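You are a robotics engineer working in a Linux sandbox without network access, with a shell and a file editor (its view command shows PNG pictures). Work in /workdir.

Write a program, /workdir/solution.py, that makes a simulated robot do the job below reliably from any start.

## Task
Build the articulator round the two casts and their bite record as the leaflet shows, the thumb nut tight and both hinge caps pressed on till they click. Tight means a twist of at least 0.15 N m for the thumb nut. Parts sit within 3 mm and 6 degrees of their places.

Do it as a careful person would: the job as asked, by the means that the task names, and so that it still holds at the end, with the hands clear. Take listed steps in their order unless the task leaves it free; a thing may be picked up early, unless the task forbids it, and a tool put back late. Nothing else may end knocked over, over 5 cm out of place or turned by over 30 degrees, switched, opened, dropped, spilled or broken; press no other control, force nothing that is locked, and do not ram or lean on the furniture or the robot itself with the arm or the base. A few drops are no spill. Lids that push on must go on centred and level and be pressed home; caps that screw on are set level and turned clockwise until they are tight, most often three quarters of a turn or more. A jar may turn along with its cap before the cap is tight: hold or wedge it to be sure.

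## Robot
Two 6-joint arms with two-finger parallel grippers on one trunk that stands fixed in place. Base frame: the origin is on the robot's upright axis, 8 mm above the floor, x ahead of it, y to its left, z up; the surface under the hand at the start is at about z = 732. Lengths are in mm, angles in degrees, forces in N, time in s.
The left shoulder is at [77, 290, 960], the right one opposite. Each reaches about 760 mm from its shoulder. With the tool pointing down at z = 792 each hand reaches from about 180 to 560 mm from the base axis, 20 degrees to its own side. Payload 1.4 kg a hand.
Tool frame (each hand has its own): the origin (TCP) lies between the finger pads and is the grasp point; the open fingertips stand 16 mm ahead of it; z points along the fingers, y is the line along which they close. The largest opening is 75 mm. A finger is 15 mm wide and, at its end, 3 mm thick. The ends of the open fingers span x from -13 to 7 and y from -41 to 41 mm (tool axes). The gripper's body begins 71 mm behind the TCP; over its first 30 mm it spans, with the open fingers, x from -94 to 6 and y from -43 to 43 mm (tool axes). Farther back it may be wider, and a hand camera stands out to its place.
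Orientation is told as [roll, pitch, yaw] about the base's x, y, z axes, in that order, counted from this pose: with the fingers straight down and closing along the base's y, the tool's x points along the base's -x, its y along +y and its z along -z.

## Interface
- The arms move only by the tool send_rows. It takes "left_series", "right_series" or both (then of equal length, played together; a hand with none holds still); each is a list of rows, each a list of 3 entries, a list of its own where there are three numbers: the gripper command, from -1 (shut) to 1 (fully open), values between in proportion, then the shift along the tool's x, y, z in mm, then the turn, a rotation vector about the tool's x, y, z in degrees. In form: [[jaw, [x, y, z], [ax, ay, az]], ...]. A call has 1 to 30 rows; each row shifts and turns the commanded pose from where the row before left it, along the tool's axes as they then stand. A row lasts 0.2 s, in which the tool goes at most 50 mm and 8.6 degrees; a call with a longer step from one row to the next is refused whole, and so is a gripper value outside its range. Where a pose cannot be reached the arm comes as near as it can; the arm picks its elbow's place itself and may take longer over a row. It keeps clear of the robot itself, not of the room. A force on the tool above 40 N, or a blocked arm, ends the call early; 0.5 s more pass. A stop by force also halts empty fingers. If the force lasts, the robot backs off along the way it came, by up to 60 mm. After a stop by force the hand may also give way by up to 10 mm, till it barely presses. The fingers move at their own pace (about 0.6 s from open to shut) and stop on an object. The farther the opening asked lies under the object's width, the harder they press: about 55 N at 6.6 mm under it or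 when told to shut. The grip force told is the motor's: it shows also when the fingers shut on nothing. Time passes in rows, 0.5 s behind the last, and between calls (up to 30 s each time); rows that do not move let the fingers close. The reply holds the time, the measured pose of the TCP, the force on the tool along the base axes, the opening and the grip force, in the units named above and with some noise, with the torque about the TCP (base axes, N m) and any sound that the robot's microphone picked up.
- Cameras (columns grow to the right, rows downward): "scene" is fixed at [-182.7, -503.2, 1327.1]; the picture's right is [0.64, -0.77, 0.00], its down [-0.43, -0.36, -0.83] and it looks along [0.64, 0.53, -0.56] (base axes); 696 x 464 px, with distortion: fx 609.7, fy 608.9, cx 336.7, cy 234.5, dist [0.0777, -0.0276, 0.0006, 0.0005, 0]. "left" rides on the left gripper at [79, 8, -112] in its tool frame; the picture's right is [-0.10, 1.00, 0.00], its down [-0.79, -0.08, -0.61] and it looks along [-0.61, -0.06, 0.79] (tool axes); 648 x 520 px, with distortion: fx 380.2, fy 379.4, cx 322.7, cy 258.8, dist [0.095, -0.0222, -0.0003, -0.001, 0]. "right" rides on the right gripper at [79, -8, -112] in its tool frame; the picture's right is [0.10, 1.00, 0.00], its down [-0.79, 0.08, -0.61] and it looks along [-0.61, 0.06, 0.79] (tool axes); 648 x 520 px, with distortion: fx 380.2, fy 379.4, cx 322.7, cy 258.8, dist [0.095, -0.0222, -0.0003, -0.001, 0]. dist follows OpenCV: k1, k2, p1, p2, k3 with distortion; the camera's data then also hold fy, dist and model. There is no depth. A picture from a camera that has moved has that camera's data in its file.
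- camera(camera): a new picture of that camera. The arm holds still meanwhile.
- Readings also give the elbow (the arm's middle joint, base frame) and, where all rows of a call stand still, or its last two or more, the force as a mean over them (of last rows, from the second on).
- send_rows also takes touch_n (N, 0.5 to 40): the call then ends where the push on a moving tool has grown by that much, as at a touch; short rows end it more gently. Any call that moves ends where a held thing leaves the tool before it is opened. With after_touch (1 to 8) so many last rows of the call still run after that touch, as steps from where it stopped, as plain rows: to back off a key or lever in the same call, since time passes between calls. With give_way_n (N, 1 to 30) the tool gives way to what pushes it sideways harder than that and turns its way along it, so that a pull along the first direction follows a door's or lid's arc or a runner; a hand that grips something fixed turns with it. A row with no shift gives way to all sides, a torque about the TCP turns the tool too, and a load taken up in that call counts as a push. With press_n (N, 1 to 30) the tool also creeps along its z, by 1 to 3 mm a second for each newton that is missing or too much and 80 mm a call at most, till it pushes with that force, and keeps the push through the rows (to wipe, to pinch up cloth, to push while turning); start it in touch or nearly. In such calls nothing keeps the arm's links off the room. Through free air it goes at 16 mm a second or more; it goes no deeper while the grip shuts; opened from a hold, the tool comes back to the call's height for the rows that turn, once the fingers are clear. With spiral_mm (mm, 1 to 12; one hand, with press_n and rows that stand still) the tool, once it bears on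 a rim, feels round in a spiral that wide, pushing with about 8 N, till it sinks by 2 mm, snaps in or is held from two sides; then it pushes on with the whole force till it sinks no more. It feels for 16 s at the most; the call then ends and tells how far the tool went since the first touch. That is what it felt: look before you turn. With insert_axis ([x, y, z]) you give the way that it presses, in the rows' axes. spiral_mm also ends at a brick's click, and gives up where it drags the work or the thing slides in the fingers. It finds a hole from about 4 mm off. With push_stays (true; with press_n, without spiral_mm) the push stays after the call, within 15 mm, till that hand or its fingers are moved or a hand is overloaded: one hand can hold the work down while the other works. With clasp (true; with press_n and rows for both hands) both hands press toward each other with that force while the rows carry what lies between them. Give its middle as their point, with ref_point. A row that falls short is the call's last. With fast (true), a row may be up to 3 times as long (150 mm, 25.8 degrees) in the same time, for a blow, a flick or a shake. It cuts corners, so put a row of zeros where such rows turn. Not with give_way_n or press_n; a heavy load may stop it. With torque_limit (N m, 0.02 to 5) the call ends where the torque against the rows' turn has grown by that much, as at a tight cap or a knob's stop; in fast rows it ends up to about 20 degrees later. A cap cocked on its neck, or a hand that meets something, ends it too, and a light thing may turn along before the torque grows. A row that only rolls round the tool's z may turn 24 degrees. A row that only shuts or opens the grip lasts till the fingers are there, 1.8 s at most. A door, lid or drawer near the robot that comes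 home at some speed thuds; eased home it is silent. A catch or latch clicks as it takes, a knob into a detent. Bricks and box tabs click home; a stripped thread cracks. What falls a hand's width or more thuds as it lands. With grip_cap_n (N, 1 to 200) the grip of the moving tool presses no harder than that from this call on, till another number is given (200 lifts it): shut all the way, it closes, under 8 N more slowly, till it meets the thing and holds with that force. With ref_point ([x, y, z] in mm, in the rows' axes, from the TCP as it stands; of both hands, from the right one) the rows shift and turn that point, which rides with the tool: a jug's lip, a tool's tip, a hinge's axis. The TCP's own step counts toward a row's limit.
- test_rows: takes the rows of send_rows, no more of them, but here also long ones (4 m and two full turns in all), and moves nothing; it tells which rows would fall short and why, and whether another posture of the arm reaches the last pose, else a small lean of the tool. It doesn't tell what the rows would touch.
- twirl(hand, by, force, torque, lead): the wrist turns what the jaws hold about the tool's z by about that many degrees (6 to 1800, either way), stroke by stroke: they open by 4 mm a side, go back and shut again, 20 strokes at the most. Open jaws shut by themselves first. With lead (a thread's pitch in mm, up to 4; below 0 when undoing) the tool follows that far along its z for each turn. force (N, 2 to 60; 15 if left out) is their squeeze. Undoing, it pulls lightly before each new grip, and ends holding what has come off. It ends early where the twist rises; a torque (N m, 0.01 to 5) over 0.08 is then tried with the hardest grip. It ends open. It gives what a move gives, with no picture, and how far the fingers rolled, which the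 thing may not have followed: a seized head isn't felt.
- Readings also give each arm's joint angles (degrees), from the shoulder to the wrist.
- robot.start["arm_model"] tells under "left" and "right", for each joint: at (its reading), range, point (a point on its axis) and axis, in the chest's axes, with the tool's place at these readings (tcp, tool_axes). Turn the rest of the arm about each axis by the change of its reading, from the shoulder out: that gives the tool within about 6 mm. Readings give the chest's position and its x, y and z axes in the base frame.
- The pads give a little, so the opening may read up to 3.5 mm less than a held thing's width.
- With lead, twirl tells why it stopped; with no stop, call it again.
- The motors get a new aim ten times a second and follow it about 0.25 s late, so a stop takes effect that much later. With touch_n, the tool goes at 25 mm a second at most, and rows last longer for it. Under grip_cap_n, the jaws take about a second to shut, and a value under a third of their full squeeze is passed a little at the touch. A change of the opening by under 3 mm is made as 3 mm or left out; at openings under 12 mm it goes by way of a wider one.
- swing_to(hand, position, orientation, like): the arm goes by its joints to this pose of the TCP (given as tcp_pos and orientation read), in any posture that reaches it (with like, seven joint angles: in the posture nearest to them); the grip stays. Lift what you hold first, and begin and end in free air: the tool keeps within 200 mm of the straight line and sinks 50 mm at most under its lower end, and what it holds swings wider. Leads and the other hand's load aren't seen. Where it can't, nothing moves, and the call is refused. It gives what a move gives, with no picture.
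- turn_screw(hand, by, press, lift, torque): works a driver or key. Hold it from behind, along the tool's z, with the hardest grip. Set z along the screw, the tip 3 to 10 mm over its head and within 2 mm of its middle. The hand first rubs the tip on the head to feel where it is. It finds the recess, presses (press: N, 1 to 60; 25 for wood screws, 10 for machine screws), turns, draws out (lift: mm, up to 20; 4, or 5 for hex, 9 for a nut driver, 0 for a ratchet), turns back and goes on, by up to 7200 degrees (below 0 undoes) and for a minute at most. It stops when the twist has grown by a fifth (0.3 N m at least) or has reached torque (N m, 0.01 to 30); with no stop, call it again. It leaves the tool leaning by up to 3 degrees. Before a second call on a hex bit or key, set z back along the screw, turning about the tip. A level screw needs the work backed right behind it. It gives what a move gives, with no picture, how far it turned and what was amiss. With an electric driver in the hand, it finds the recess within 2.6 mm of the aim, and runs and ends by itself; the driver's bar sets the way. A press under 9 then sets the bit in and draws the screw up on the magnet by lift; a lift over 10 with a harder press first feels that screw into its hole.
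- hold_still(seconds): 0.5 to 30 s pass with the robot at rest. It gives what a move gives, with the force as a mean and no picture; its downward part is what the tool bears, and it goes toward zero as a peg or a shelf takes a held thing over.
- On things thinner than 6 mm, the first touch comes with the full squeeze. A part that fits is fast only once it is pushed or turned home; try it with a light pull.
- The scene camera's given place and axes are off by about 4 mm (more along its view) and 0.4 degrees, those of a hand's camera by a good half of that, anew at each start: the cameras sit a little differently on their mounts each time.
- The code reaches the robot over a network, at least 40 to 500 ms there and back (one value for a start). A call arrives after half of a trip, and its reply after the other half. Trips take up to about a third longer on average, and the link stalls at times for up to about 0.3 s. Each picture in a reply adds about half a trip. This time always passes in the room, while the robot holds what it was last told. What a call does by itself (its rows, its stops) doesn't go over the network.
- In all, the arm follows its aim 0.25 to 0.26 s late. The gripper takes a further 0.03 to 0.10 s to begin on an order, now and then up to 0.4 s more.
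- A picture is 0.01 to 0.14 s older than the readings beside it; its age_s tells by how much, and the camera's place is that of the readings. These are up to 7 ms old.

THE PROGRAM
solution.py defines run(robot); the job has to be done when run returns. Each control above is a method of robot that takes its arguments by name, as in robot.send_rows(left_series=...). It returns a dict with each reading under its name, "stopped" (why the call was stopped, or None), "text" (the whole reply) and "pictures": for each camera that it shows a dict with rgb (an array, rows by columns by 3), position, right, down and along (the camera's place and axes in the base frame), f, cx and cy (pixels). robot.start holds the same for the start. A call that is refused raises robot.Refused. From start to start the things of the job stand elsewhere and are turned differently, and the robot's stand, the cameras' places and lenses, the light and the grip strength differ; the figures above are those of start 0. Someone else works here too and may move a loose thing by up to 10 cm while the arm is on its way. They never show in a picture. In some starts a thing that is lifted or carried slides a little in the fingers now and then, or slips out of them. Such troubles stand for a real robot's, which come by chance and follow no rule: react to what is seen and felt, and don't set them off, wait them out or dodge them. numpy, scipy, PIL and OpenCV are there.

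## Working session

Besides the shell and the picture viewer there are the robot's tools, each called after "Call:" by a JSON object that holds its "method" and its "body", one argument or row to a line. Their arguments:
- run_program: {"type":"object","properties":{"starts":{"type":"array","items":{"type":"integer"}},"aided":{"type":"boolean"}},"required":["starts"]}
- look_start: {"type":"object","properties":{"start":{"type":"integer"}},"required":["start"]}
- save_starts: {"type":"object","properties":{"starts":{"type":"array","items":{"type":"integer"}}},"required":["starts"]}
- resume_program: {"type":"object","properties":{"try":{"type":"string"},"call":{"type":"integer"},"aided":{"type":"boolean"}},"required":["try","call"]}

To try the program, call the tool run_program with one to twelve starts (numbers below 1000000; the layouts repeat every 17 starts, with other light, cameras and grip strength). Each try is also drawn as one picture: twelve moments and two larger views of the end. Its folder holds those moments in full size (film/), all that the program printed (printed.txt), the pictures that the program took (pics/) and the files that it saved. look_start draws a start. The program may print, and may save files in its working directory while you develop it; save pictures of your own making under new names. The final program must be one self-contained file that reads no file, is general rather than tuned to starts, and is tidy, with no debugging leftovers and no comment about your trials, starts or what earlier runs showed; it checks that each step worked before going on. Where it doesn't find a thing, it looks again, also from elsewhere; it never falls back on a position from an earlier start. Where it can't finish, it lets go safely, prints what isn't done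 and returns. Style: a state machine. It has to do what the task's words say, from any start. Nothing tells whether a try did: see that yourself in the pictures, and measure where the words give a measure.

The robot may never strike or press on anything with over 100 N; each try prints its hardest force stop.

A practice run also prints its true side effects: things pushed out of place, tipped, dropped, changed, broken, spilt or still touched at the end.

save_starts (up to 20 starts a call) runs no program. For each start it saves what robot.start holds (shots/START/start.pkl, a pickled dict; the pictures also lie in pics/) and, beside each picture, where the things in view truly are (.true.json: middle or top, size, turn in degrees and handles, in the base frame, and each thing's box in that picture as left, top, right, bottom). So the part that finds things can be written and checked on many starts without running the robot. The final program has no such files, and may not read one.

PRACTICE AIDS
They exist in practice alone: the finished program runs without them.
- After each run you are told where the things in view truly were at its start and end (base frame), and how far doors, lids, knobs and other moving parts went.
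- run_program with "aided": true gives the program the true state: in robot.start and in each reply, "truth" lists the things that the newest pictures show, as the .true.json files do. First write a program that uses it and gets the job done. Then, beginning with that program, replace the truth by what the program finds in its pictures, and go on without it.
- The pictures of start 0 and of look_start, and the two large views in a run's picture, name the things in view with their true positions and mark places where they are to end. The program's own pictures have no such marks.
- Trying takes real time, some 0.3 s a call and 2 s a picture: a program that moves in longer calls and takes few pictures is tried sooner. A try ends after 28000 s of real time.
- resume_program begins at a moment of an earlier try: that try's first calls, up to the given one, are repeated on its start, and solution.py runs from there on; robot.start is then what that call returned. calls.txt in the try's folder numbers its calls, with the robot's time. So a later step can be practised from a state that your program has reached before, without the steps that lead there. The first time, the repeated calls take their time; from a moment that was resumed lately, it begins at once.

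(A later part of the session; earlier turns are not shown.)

View /tmp/m5.png

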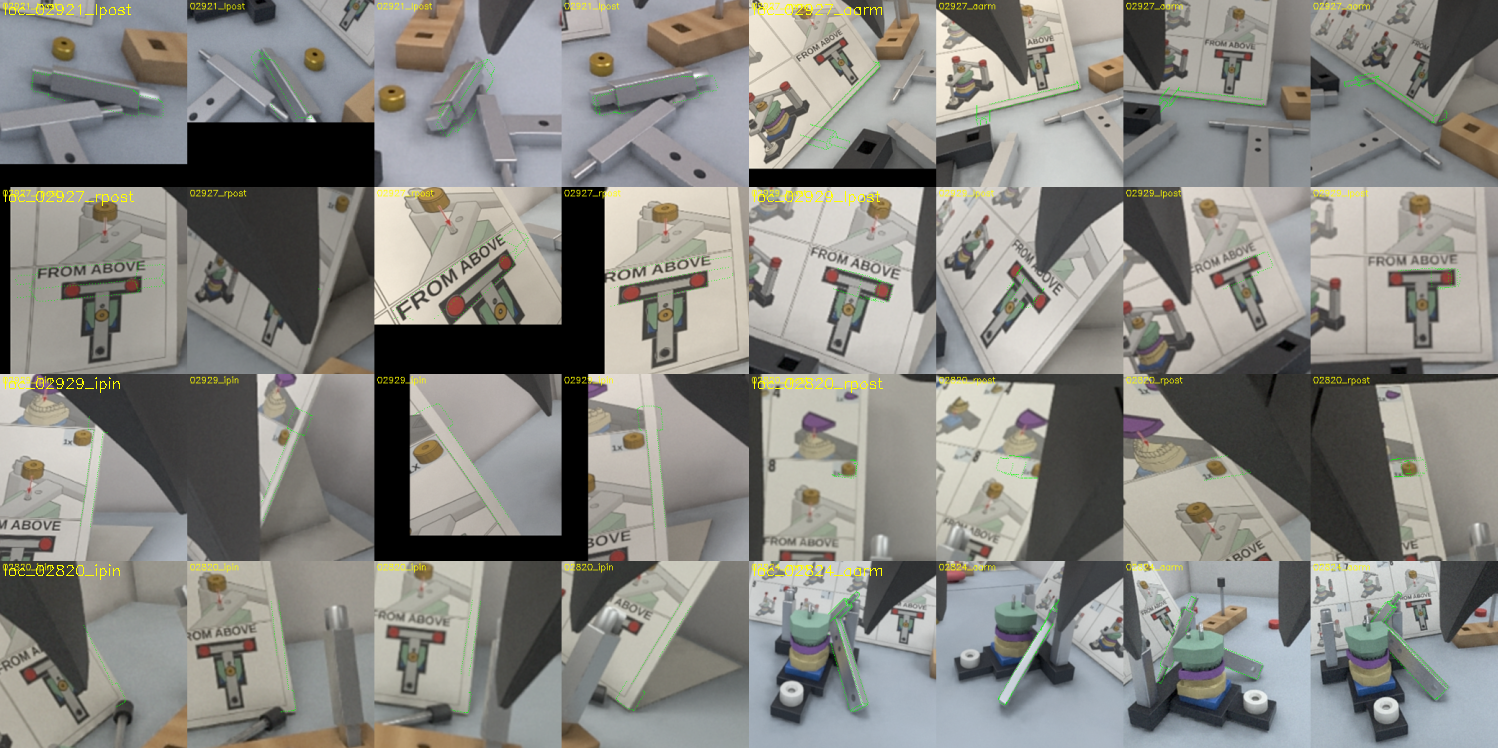

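```bash
cd /workdir && wc -l src/*.py && cat src/hh_hunt.py
```

```text
   103 src/a_geometry.py
   148 src/b_shape.py
   208 src/c_parts.py
   241 src/d_view.py
    63 src/e_kinematics.py
   124 src/f_belief.py
   183 src/g_hand.py
   378 src/h_world.py
    96 src/hh_hunt.py
   367 src/i_planner.py
   567 src/j_job.py
  2478 total
# ---------------------------------------------------------------------------
# Finding a part that has fallen, and may lie or lean in any way
# ---------------------------------------------------------------------------

QUARTER_TURNS = Rotation.create_group("O").as_matrix()


def best_of(scored, count):
    return [item for _, item in sorted(scored, key=lambda pair: -pair[0])[:count]]


def along(direction):
    """A rotation that takes z into the direction."""
    x, y, z = direction
    return rot("z", np.degrees(np.arctan2(y, x))) @ rot("y", np.degrees(np.arctan2(np.hypot(x, y), z)))


class Hunt:
    """Patches of colour or straight edges propose poses of the part, and all the sights together judge them."""

    def __init__(self, world, part, sights):
        self.world, self.part, self.shape, self.sights = world, part, part.shape, sights
        self.solids = world.solids(part) + [np.array([[0, 0, 1, -world.bench.placed[2, 3]]])]

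    def find(self):
        guesses = self.by_colour() if self.part.kind.colour else self.by_edges()
        return self.best(best_of(map(self.slide, guesses), 24))

    def confirm(self, placed):
        """The best of the pose and all those that differ from it by quarter turns."""
        middle = pose(self.shape.middle)
        return self.best([placed] + best_of((self.slide(placed @ middle @ pose(rotation=turn) @ inverse(middle))
                                             for turn in QUARTER_TURNS), 12))

    def best(self, guesses):
        evidence, placed = max(map(self.judge, guesses), key=lambda verdict: verdict[0], default=(0, None))
        return placed if evidence > 0 else None

    def by_colour(self):
        return [self.world.bench.placed @ rest for sight in self.sights
                for rest in sight.proposals(self.part, self.part.kind.stances)[:20]]

    def by_edges(self):
        lengthwise = along(np.eye(3)[np.argmax(self.shape.box[1] - self.shape.box[0])]).T
        rolls = np.arange(0, min(self.part.kind.period, 180), 22.5)
        return [pose((a + b) / 2, along(way) @ rot("z", roll) @ lengthwise) @ pose(-self.shape.middle)
                for a, b in self.lines() for way in (a - b, b - a) for roll in rolls]

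    def lines(self):
        """The ends of the straight edges in space that the sights agree on best."""
        strokes, lines = {sight: sight.strokes() for sight in self.sights}, np.zeros((0, 2, 3))
        for one, other in itertools.permutations(self.sights, 2):
            normals = np.cross(strokes[other][:, 0], strokes[other][:, 1])
            depths = normals @ (other.eye - one.eye)[:3, 3] / (strokes[one] @ normals.T + 1e-12)
            ends = one.eye[:3, 3] + depths.transpose(2, 0, 1)[..., None] * strokes[one]
            lines = np.vstack([lines, ends.reshape(-1, 2, 3)])
        lengths = norm(lines[:, 0] - lines[:, 1])
        lines = lines[(lengths > 30) & (lengths < 2 * self.shape.radius) & self.world.on_bench(lines.mean(1))]
        clear = outside(self.solids, np.linspace(lines[:, 0], lines[:, 1], 6)).min(0)
        lines = lines[(clear > -4) & (clear < 45)]
        points = np.linspace(lines[:, 0], lines[:, 1], 14)[1:-1]
        scores = sum(sight.support(points) for sight in self.sights) * norm(lines[:, 0] - lines[:, 1]) ** 0.3
        for _ in range(min(30, len(lines))):
            a, b = line = lines[np.argmax(scores)]
            yield line
            alike = np.abs(unit(lines[:, 0] - lines[:, 1]) @ unit(a - b)) > 0.998
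            scores[alike & (norm(lines.mean(1) - line.mean(0)) < 14)] = -np.inf

    def slide(self, placed):
        """The shift of a pose that suits all the sights best: its score, and the pose."""
        shifts = np.mgrid[-20:21:2, -20:21:2, -20:21:2].reshape(3, -1).T
        middle, total = apply(placed, self.shape.middle), np.zeros(len(shifts))
        for sight in self.sights:
            view, back = sight.view, inverse(sight.eye)
            outline = Outline(view, self.shape, back @ placed, sight.screens(self.part, back @ placed), None)
            if outline.contour.sum() >= 10:
                pixels = view.project(apply(back, middle + np.eye(4, 3)))
                scores = slide_scores(view, outline, 60, self.part.kind.colour).astype(np.float32)
                total += outline.seen * (view.sample(30 + shifts[None] @ (pixels[:3] - pixels[3]) / 2, scores)[0] - 0.3)
        return total.max(), shifted(placed, shifts[np.argmax(total)])

    def judge(self, placed):
        """Fits a pose to all the sights; gives how strongly they speak for it, and the pose."""
        part, belief = self.part, Belief()
        node = Node(belief, None, placed, part.possible(about_middle(self.shape, placed, TUMBLED)))
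        eyes = {sight: Node(belief, None, sight.eye, CAMERA_ERROR) for sight in self.sights}
        merits = {sight: sight.fit_near(part, inverse(sight.eye) @ placed, 4 * MODEL_ERROR).evidence for sight in eyes}
        for sight in sorted(eyes, key=merits.get, reverse=True):
            fit = sight.fit_near(part, *belief.expect(eyes[sight], node))
            if fit.seen > 0.25 and fit.score > 0.4:
                belief.learn(eyes[sight], node, fit.at, fit.information, fit.pull, 25 * MODEL_ERROR)
        fits = [sight.fit_near(part, inverse(sight.eye) @ node.placed, 9 * MODEL_ERROR) for sight in eyes]
        witnesses = sum(fit.seen for sight, fit in zip(eyes, fits) if fit.score > 0.55 and sight.coloured(part, fit))
        self.info = witnesses, [(round(f.score, 2), round(f.seen, 2)) for f in fits], outside(self.solids, apply(node.placed, self.shape.skin)).min()
        borne = -5 < outside(self.solids, apply(node.placed, self.shape.skin)).min() < 25
        return (witnesses > 1.1 and borne) * sum(fit.evidence for fit in fits), node.placed
```

```bash
cd /workdir && cat src/h_world.py
```

```text
# ---------------------------------------------------------------------------
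# Finding the things and keeping track of them
# ---------------------------------------------------------------------------

MODEL_ERROR = spread(0.15, 0.1)
CAMERA_ERROR = spread(0.5, 0.15)
ANYWHERE = spread([40, 40, 0.15], [0.15, 0.15, 15])
NUDGED = spread([4, 4, 0.1], [0.1, 0.1, 5])
PLAY = spread([1.5, 1.5, 0.5], [0.8, 0.8, 2])
SLID = spread(3, 5)
TUMBLED = spread(5, [10, 10, 6])
SLIDING = spread([6, 0.3, 7], [1.5, 9, 1.5])
LEVEL = np.linalg.inv(spread([1e3, 1e3, 0.6], [0.9, 0.9, 1e3]))
GOOD_FIT = 0.5


def carried(doubt, frame):
    """A doubt about a frame, in the axes that the frame is given in."""
    return adjoint(frame) @ doubt @ adjoint(frame).T


def in_fingers(rest, doubt):
    return carried(doubt, inverse(rest) @ pose(PAD))


def about_middle(shape, rest, doubt):
    return carried(doubt, pose(shape.middle, rest[:3, :3].T))


class Thing(Node):
    def __init__(self, belief, name, kind, seat=None, base=None):
        self.name, self.kind, self.shape, self.seat, self.base = name, kind, kind.shape, seat, base
        self.found = self.fallen = self.set_on = self.fastened = False
        self.lead_over_twin = 0.0
        self.mishaps = collections.Counter()
        super().__init__(belief, None, np.eye(4), np.zeros((6, 6)))

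    def attach(self, parent, rest, doubt):
        super().attach(parent, rest, self.possible(doubt))

    def possible(self, doubt):
        """A round thing's turn about its own axis neither shows nor matters."""
        keep = np.array([1, 1, 1, 1, 1, self.kind.period != ROUND])
        return doubt * keep * keep[:, None]

    def unsettle(self):
        self.belief.loosen(self, self.slack, 1.0)

    @property
    def slack(self):
        """How it may have moved unnoticed."""
        standing = self.parent.parent is None and not self.fallen
        return self.possible(PLAY if self.done else about_middle(self.shape, self.rest, NUDGED) if standing else SLID)

    @property
    def middle(self):
        return apply(self.placed, self.shape.middle)

    @property
    def done(self):
        return self.set_on and (self.fastened or self.kind not in (NUT, CAP))

    def misfit(self, place):
        """The shift of its middle, its turn and its tilt, counted from a place."""
        off = inverse(place) @ self.placed
        turn = 0.0 if self.kind.period == ROUND else wrap(yaw_of(off), self.kind.period)
        return self.middle - apply(place, self.shape.middle), turn, tilt_of(off)

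    def sits(self, place, limits):
        shift, turn, tilt = self.misfit(place)
        if self.kind in (NUT, CAP) and not self.fastened:
            shift, tilt = (shift - np.clip(shift[2], 0, self.kind.proud - 1) * UP) * [0.45, 0.45, 1], tilt / 2
        return norm(shift) < limits[0] and np.hypot(turn, tilt) < limits[1]

    def turns(self, first=0.0):
        return np.array([upright(0, 0, 0, first + yaw) for yaw in np.arange(0, 360, self.kind.period)])


class World:
    def __init__(self, robot):
        self.robot, self.belief = robot, Belief()
        self.bench = Node(self.belief, None, pose((0, 0, 738)), spread([0, 0, 15], [0.03, 0.03, 0]))
        self.left, self.right = self.hands = [Hand(robot, self.belief, name) for name in SIDE]
        self.left.other, self.right.other = self.right, self.left
        self.frame, self.leaflet, self.stand = fixtures = [
            Thing(self.belief, *named) for named in (("frame", FRAME), ("leaflet", LEAFLET), ("stand", STAND))]
        self.named = {thing.name: thing for thing in fixtures}
        for name, kind, seat, base in STEPS:
            self.named[name] = Thing(self.belief, name, kind, pose(seat), self.named[base])
        self.things = list(self.named.values())
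        self.parts = self.things[len(fixtures):]
        self.site = None

    def study_fingers(self, hand):
        """Finds how the camera sits on its mount from the outlines of the fingers."""
        fit = Fit(hand.picture(), finger_outlines(hand.gap), *self.belief.expect(hand.camera, hand.tool), reach=20)
        if fit.score > GOOD_FIT:
            self.belief.learn(hand.camera, hand.tool, fit.at, fit.information, fit.pull)

    def look(self, hand):
        sight = Sight(self, hand, hand.picture())
        sight.study()
        return sight

    def settle(self, part, placed):
        """Takes a part that has fallen to be where it was found."""
        parent = next((holder for holder, place in self.sockets(part)
                       if norm(apply(placed - holder.placed @ place, part.kind.lead) * [1, 1, 0.4]) < 8
                       and tilt_of(placed) < 20), self.bench)
        part.attach(parent, inverse(parent.placed) @ placed, spread(1.5, 2))
        part.found = True

    def sockets(self, part):
        """What the part can be stuck into, and where."""
        holes = [(self.stand, turn @ pose(IN_STAND[part.name])) for turn in self.stand.turns() if part.name in IN_STAND]
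        return holes + [(self.frame, other.seat) for other in self.parts if other.kind is part.kind]

    def solids(self, but):
        return [planes for thing in self.things if thing.found and but not in (thing, thing.parent)
                for planes in screens_of(thing.shape, thing.placed)]

    def vacant(self, thing, position):
        """Whether the thing could lie there: over the bench, and not where another thing is."""
        return self.on_bench(position) and outside(self.solids(thing), position) > 2

    def jostle(self, share=0.1):
        """The frame and all that is on it may have shifted under a touch, but seated parts tend to lie level."""
        self.belief.loosen(self.frame, NUDGED / 200, 1.0)
        for part in self.parts:
            if part.parent is self.frame:
                self.belief.loosen(part, part.possible(share * PLAY), 1.0)
            if part.done:
                self.belief.learn(self.frame, part, upright(*part.rest[:2, 3], part.seat[2, 3], yaw_of(part.rest)), LEVEL)

    def place_of(self, part):
        """Where the leaflet draws the part."""
        return self.frame.placed @ part.seat

    def seat_of(self, part):
        """The part's place, but centred on what it goes onto."""
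        drawn = self.place_of(part)
        if part.base is self.frame:
            return drawn
        carried = part.base.placed @ inverse(part.base.seat) @ part.seat
        meeting = part.kind.lead + max(part.base.seat[2, 3] - part.seat[2, 3], 0) * UP
        return shifted(drawn, (apply(carried, meeting) - apply(drawn, meeting)) * [1, 1, 0])

    def on_bench(self, positions):
        if self.site is None:
            return (np.abs(positions[..., :2] - [500, 0]) < [250, 400]).all(-1)
        return (np.abs(apply(inverse(self.site), positions)[..., :2] - [75, -25]) < [295, 495]).all(-1)


class Sight:
    """What one picture tells of the world."""

    def __init__(self, world, hand, view):
        self.world, self.belief, self.hand, self.camera, self.view = world, world.belief, hand, hand.camera, view
        self.eye, self.gripper = hand.camera.placed, gripper_shape(round(hand.gap))
        self.confirmed, self.screened = [], []

    def study(self):
        """Learns from the surest fits first, so that they guide the others."""
        world = self.world
        fits = {thing: self.fit(thing) for thing in world.things if thing.found and self.in_view(thing)}
        for thing in sorted(fits, key=lambda thing: -fits[thing].score * min(fits[thing].support, 40) ** 0.25):
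            if fits[thing].seen > 0.15:
                self.track(thing)
        self.screened = [thing for thing, fit in fits.items() if fit.seen < 0.25]
        for thing in world.things:
            if not (thing.found or thing.fallen or thing.name in IN_STAND) and (thing is world.frame or world.frame.parent):
                self.find(thing)

    def in_view(self, thing):
        middle = apply(inverse(self.eye), thing.middle)
        return middle[2] > 30 and norm(middle[:2]) - thing.shape.radius < middle[2]

    def screens(self, thing, at):
        """The solids that may hide the thing, in the camera's axes."""
        screens = screens_of(self.gripper, inverse(self.camera.rest))
        middle, back = apply(at, thing.shape.middle), inverse(self.eye)
        for other in self.world.things:
            if other is not thing and other.found:
                other_at = at @ other.rest if other.parent is thing else back @ other.placed
                there = apply(other_at, other.shape.middle)
                if norm(unit(there) - unit(middle)) < other.shape.radius / norm(there) + thing.shape.radius / norm(middle) + 0.05:
                    screens += screens_of(other.shape, other_at)
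        return screens

    def fit(self, thing, slack=None):
        expected, doubt = self.belief.expect(self.camera, thing)
        return self.fit_near(thing, expected, doubt if slack is None else 3 * doubt + slack)

    def fit_near(self, thing, expected, doubt):
        """The best fit within the doubt, by way of a search where that spans more than a few pixels."""
        shape, view, doubt, screens = thing.shape, self.view, doubt + MODEL_ERROR, self.screens(thing, expected)
        fits = [Fit(view, shape, expected, doubt, screens, 5)]
        if fits[0].seen > 0.15 and fits[0].score < 0.93:
            blur, guesses = fits[0].outline.variants(expected, doubt)
            if blur > 2:
                starts = search(view, shape, guesses, screens, 2 * int(min(1.5 * blur + 2, 45)), thing.kind.colour, 2)
                fits += [Fit(view, shape, expected, doubt, screens, 6, start) for _, start in starts]
        return max(fits, key=lambda fit: fit.merit)

    def track(self, thing):
        fit = self.fit(thing)
        loose, held = thing.parent is self.world.bench, thing.parent is self.hand.tool
        if fit.seen > 0.35 and (fit.score < 0.8 or held):
            slack = thing.possible(in_fingers(thing.rest, SLIDING)) if held else thing.slack
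            moved = self.fit_slidden(thing, slack) if held else self.fit(thing, slack)
            if moved.merit > fit.merit + 0.08 and moved.score > GOOD_FIT + 0.05 and moved.seen > 0.3:
                self.belief.loosen(thing, slack, 1.0)
                fit = moved
        if fit.score > GOOD_FIT and fit.seen > 0.2:
            self.learn(thing, fit)
            if thing.kind is PLATE and loose:
                self.tell_from_twin(thing, fit.at)
        elif loose and fit.seen > 0.5 and fit.score < 0.3 and thing is not self.world.leaflet:
            thing.found = False

    def tell_from_twin(self, plate, at):
        """A quarter turn leaves the plate's outline as it is; only its recess and its foot tell which way it lies."""
        quarter, screens = upright(0, 0, 0, 90), self.screens(plate, at)
        own, twin = (Fit(self.view, plate.shape, guess, 10 * MODEL_ERROR, screens, 4).evidence for guess in (at, at @ quarter))
        plate.lead_over_twin = 0.8 * plate.lead_over_twin + own - twin
        if plate.lead_over_twin < 0:
            plate.lead_over_twin *= -1
            plate.attach(plate.parent, plate.rest @ quarter, spread(1, 1))

    def fit_slidden(self, thing, slack):
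        """A held thing slides down along the pads and turns about the line between them."""
        expected, doubt = self.belief.expect(self.camera, thing)
        screens, down = self.screens(thing, expected), self.hand.tool.placed[2, :3] * [-1, 0, -1]
        guesses = [inverse(self.camera.rest) @ pose(PAD, rot("y", turn)) @ pose(slide * down - PAD) @ thing.rest
                   for turn in (-36, -27, -19, -12, -7, -3, 0, 3, 7, 12, 19, 27, 36) for slide in range(-4, 21, 4)]
        starts = [start for _, start in search(self.view, thing.shape, guesses, screens, 8, thing.kind.colour, 4)]
        fits = [Fit(self.view, thing.shape, expected, doubt + slack + MODEL_ERROR, screens, 6, start)
                for start in starts + [expected]]
        return max(fits, key=lambda fit: fit.merit)

    def learn(self, thing, fit):
        error = MODEL_ERROR * (100 if thing is self.world.leaflet else 1)
        self.belief.learn(self.camera, thing, fit.at, fit.information, fit.pull, error)
        self.eye = self.camera.placed
        self.confirmed.append(thing)

    def find(self, thing):
        """Looks for a thing that stands upright anywhere on the bench."""
        world, finds = self.world, []
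        bench, doubt = self.belief.expect(self.camera, world.bench)
        for rest in self.proposals(thing, [np.eye(4)])[:10]:
            prior = carried(doubt, inverse(rest)) + thing.possible(ANYWHERE) + MODEL_ERROR
            fit = Fit(self.view, thing.shape, bench @ rest, prior, self.screens(thing, bench @ rest), 8)
            score, seen = (0.45, 0.2) if thing is world.leaflet else (0.6, 0.6)
            if fit.score > score and fit.seen > seen and self.coloured(thing, fit):
                finds.append((fit, rest))
        if not finds:
            return
        fit, rest = max(finds, key=lambda find: find[0].score)
        thing.attach(world.bench, rest, ANYWHERE)
        thing.found, thing.lead_over_twin = True, 0.0
        self.learn(thing, fit)
        if world.site is None:
            world.site = thing.placed
        if thing is world.stand:
            self.fill_stand()

    def coloured(self, thing, fit):
        inner = (fit.outline.pixels - 3 * fit.outline.normals)[fit.outline.contour]
        return not thing.kind.colour or self.view.sample(inner[None], self.view.colour(thing.kind.colour)).mean() > 0.3

    def proposals(self, thing, stances):
        """Poses over the bench in which the thing would fit the picture, the likeliest first."""
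        world, shape, found = self.world, thing.shape, []
        bench, reach = inverse(self.eye) @ world.bench.placed, 16 + 2 * int(min(shape.radius / 12, 14))
        spots = self.behind_frame if thing is world.leaflet else self.blobs if thing.kind.colour else self.sweep
        for stance in stances:
            for rests in spots(thing, bench, stance):
                guesses = [bench @ rest @ stance for rest in rests]
                for score, start in search(self.view, shape, guesses, self.screens(thing, guesses[0]), reach, thing.kind.colour, 3):
                    start = start @ inverse(stance)
                    position = self.on_plane(bench, start[:3, 3], rests[0][2, 3])
                    found.append((score, upright(*position, yaw_of(inverse(bench) @ start)) @ stance))
        return [rest for _, rest in sorted(found, key=lambda item: -item[0])]

    def strokes(self):
        """The rays to both ends of each straight edge in the picture that belongs to nothing known."""
        view, known = self.view, self.gripper_mask()
        for thing in self.world.things:
            if thing.found and thing is not self.world.leaflet:
                at = inverse(self.eye) @ thing.placed
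                outline = Outline(view, thing.shape, at, self.screens(thing, at), None)
                half = outline.normals[:, ::-1] * [1, -1] * outline.length[:, None] / 2
                cv2.polylines(known, np.stack([outline.pixels - half, outline.pixels + half], 1).round().astype(np.int32), False, 1, 4)
        ends = cv2.createLineSegmentDetector().detect(cv2.cvtColor(view.rgb, cv2.COLOR_RGB2GRAY))[0].reshape(-1, 2, 2)
        explained = view.sample(np.linspace(ends[:, 0], ends[:, 1], 12), known).mean(0) > 0.7
        return view.rays(ends).reshape(-1, 2, 3)[(norm(ends[:, 0] - ends[:, 1]) > 20) & ~explained] @ self.eye[:3, :3].T

    def support(self, points):
        """How clearly the picture shows an edge along each column of points."""
        pixels = self.view.project(apply(inverse(self.eye), points))
        bins = direction_bins((pixels[-1] - pixels[0])[:, ::-1] * [1, -1])
        x, y = np.clip(pixels.round().astype(int), -1, [self.view.width, self.view.height]).T + SEARCH_PAD
        return np.array(self.view.edges)[bins[:, None], y, x].mean(1)

    def gripper_mask(self):
        mask = np.zeros(self.view.rgb.shape[:2], np.uint8)
        for corners in self.gripper.corners:
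            hull = cv2.convexHull(self.view.project(apply(inverse(self.camera.rest), corners)).astype(np.int32))
            cv2.polylines(cv2.fillConvexPoly(mask, hull, 1), [hull], True, 1, 9)
        return mask

    def fill_stand(self):
        """The posts and the pin stand in the stand's holes; each is confirmed before it is gripped."""
        world = self.world
        nearer = min(world.stand.turns(), key=lambda turn: norm(apply(world.stand.placed @ turn, IN_STAND["left post"])
                                                                - world.frame.middle))
        for name, hole in IN_STAND.items():
            thing = world.named[name]
            if thing.parent in (None, world.stand):
                lean = 2.0 if thing.kind is PIN else 0.5
                thing.attach(world.stand, nearer @ pose(hole), spread([0.4, 0.4, 0.3], [lean, lean, 1.5]))
                thing.found = True

    @staticmethod
    def on_plane(bench, ray, height):
        """Where a ray meets the level plane at a height over the bench, in the bench's axes."""
        eye, way = inverse(bench)[:3, 3], ray @ bench[:3, :3]
        return eye + way * (height - eye[2]) / min(way[2], -1e-6)

    def behind_frame(self, *_):
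        site = inverse(self.world.bench.placed) @ self.world.site
        yield [site @ upright(x, y, 0, yaw) for x in range(190, 320, 30) for y in range(-120, 121, 40) for yaw in (-4, 0, 4)]

    def blobs(self, thing, bench, stance):
        """For each patch of the thing's colour and size, the ways in which it might lie there; once fallen, also on top of things."""
        world, shape = self.world, thing.shape
        mask = (self.view.colour(thing.kind.colour) > 0.5) * (1 - self.gripper_mask())
        mask = cv2.morphologyEx(mask, cv2.MORPH_OPEN, np.ones((3, 3), np.uint8))
        _, _, stats, centres = cv2.connectedComponentsWithStats(mask)
        middle, solids, found = apply(stance, shape.middle)[2], world.solids(thing), []
        for area, ray in zip(stats[1:, cv2.CC_STAT_AREA], self.view.rays(centres)[1:]):
            for floor in range(0, 121 if thing.fallen else 1, 15):
                position = self.on_plane(bench, ray, floor + middle)
                size = shape.radius * self.view.focal[0] / max(apply(bench, position)[2], 1)
                there = apply(world.bench.placed, position)
                if 0.3 < area / size ** 2 < 5 and world.vacant(thing, there):
                    if not floor or outside(solids, there - middle * UP) < 8:
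                        yaws = thing.kind.yaws(stance, 15 if shape.radius < 60 else 7.5)
                        found.append((-area, [upright(*position[:2], floor, yaw) for yaw in yaws]))
        return [rests for _, rests in sorted(found, key=lambda item: item[0])[:8]]

    def sweep(self, thing, bench, stance, cell=1.5):
        """The likeliest places of the thing's outline, in the picture redrawn as if taken from straight above."""
        middle = apply(stance, thing.shape.middle)[2]
        y, x = np.mgrid[-560:660:cell, 180:860:cell].astype(np.float32)
        height = middle if thing.kind.period == ROUND else 2 * middle
        pixels = self.view.project(apply(bench, np.stack([x, y, np.full_like(x, height)], -1)))
        rows, columns = np.nonzero(self.view.inside(pixels))
        if middle > 20 or not len(rows):
            return []
        window = np.s_[rows.min():rows.max() + 1, columns.min():columns.max() + 1]
        x, y, pixels = x[window], y[window], pixels[window]
        shown = padded(self.view.inside(pixels).astype(np.float32), 0)
        maps = [layer * shown for layer in edge_maps(self.view.sample(pixels))]
        points, _, outward, _, contour = thing.shape.seen_from(1e4 * stance[2, :3] + 1)
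        chosen = np.flatnonzero(contour)[::max(1, contour.sum() // 60)]
        found = []
        for yaw in thing.kind.yaws(stance, 4):
            turned = upright(0, 0, 0, yaw) @ stance
            offsets = np.round(apply(turned, points[chosen]) / cell).astype(int) + SEARCH_PAD
            score = sum(maps[b][row:row + x.shape[0]:2, column:column + x.shape[1]:2]
                        for b, (column, row, _) in zip(direction_bins(outward[chosen] @ turned[:3, :3].T), offsets))
            _, top, _, (column, row) = cv2.minMaxLoc(score)
            position = np.array([x[2 * row, 2 * column], y[2 * row, 2 * column], middle])
            if top > 0.4 * len(chosen) and self.world.vacant(thing, apply(self.world.bench.placed, position + 20 * thing.fallen * UP)):
                found.append((-top, [upright(*position[:2], 0, yaw)]))
        return [rests for _, rests in sorted(found, key=lambda item: item[0])[:12 if thing.fallen else 4]]
```

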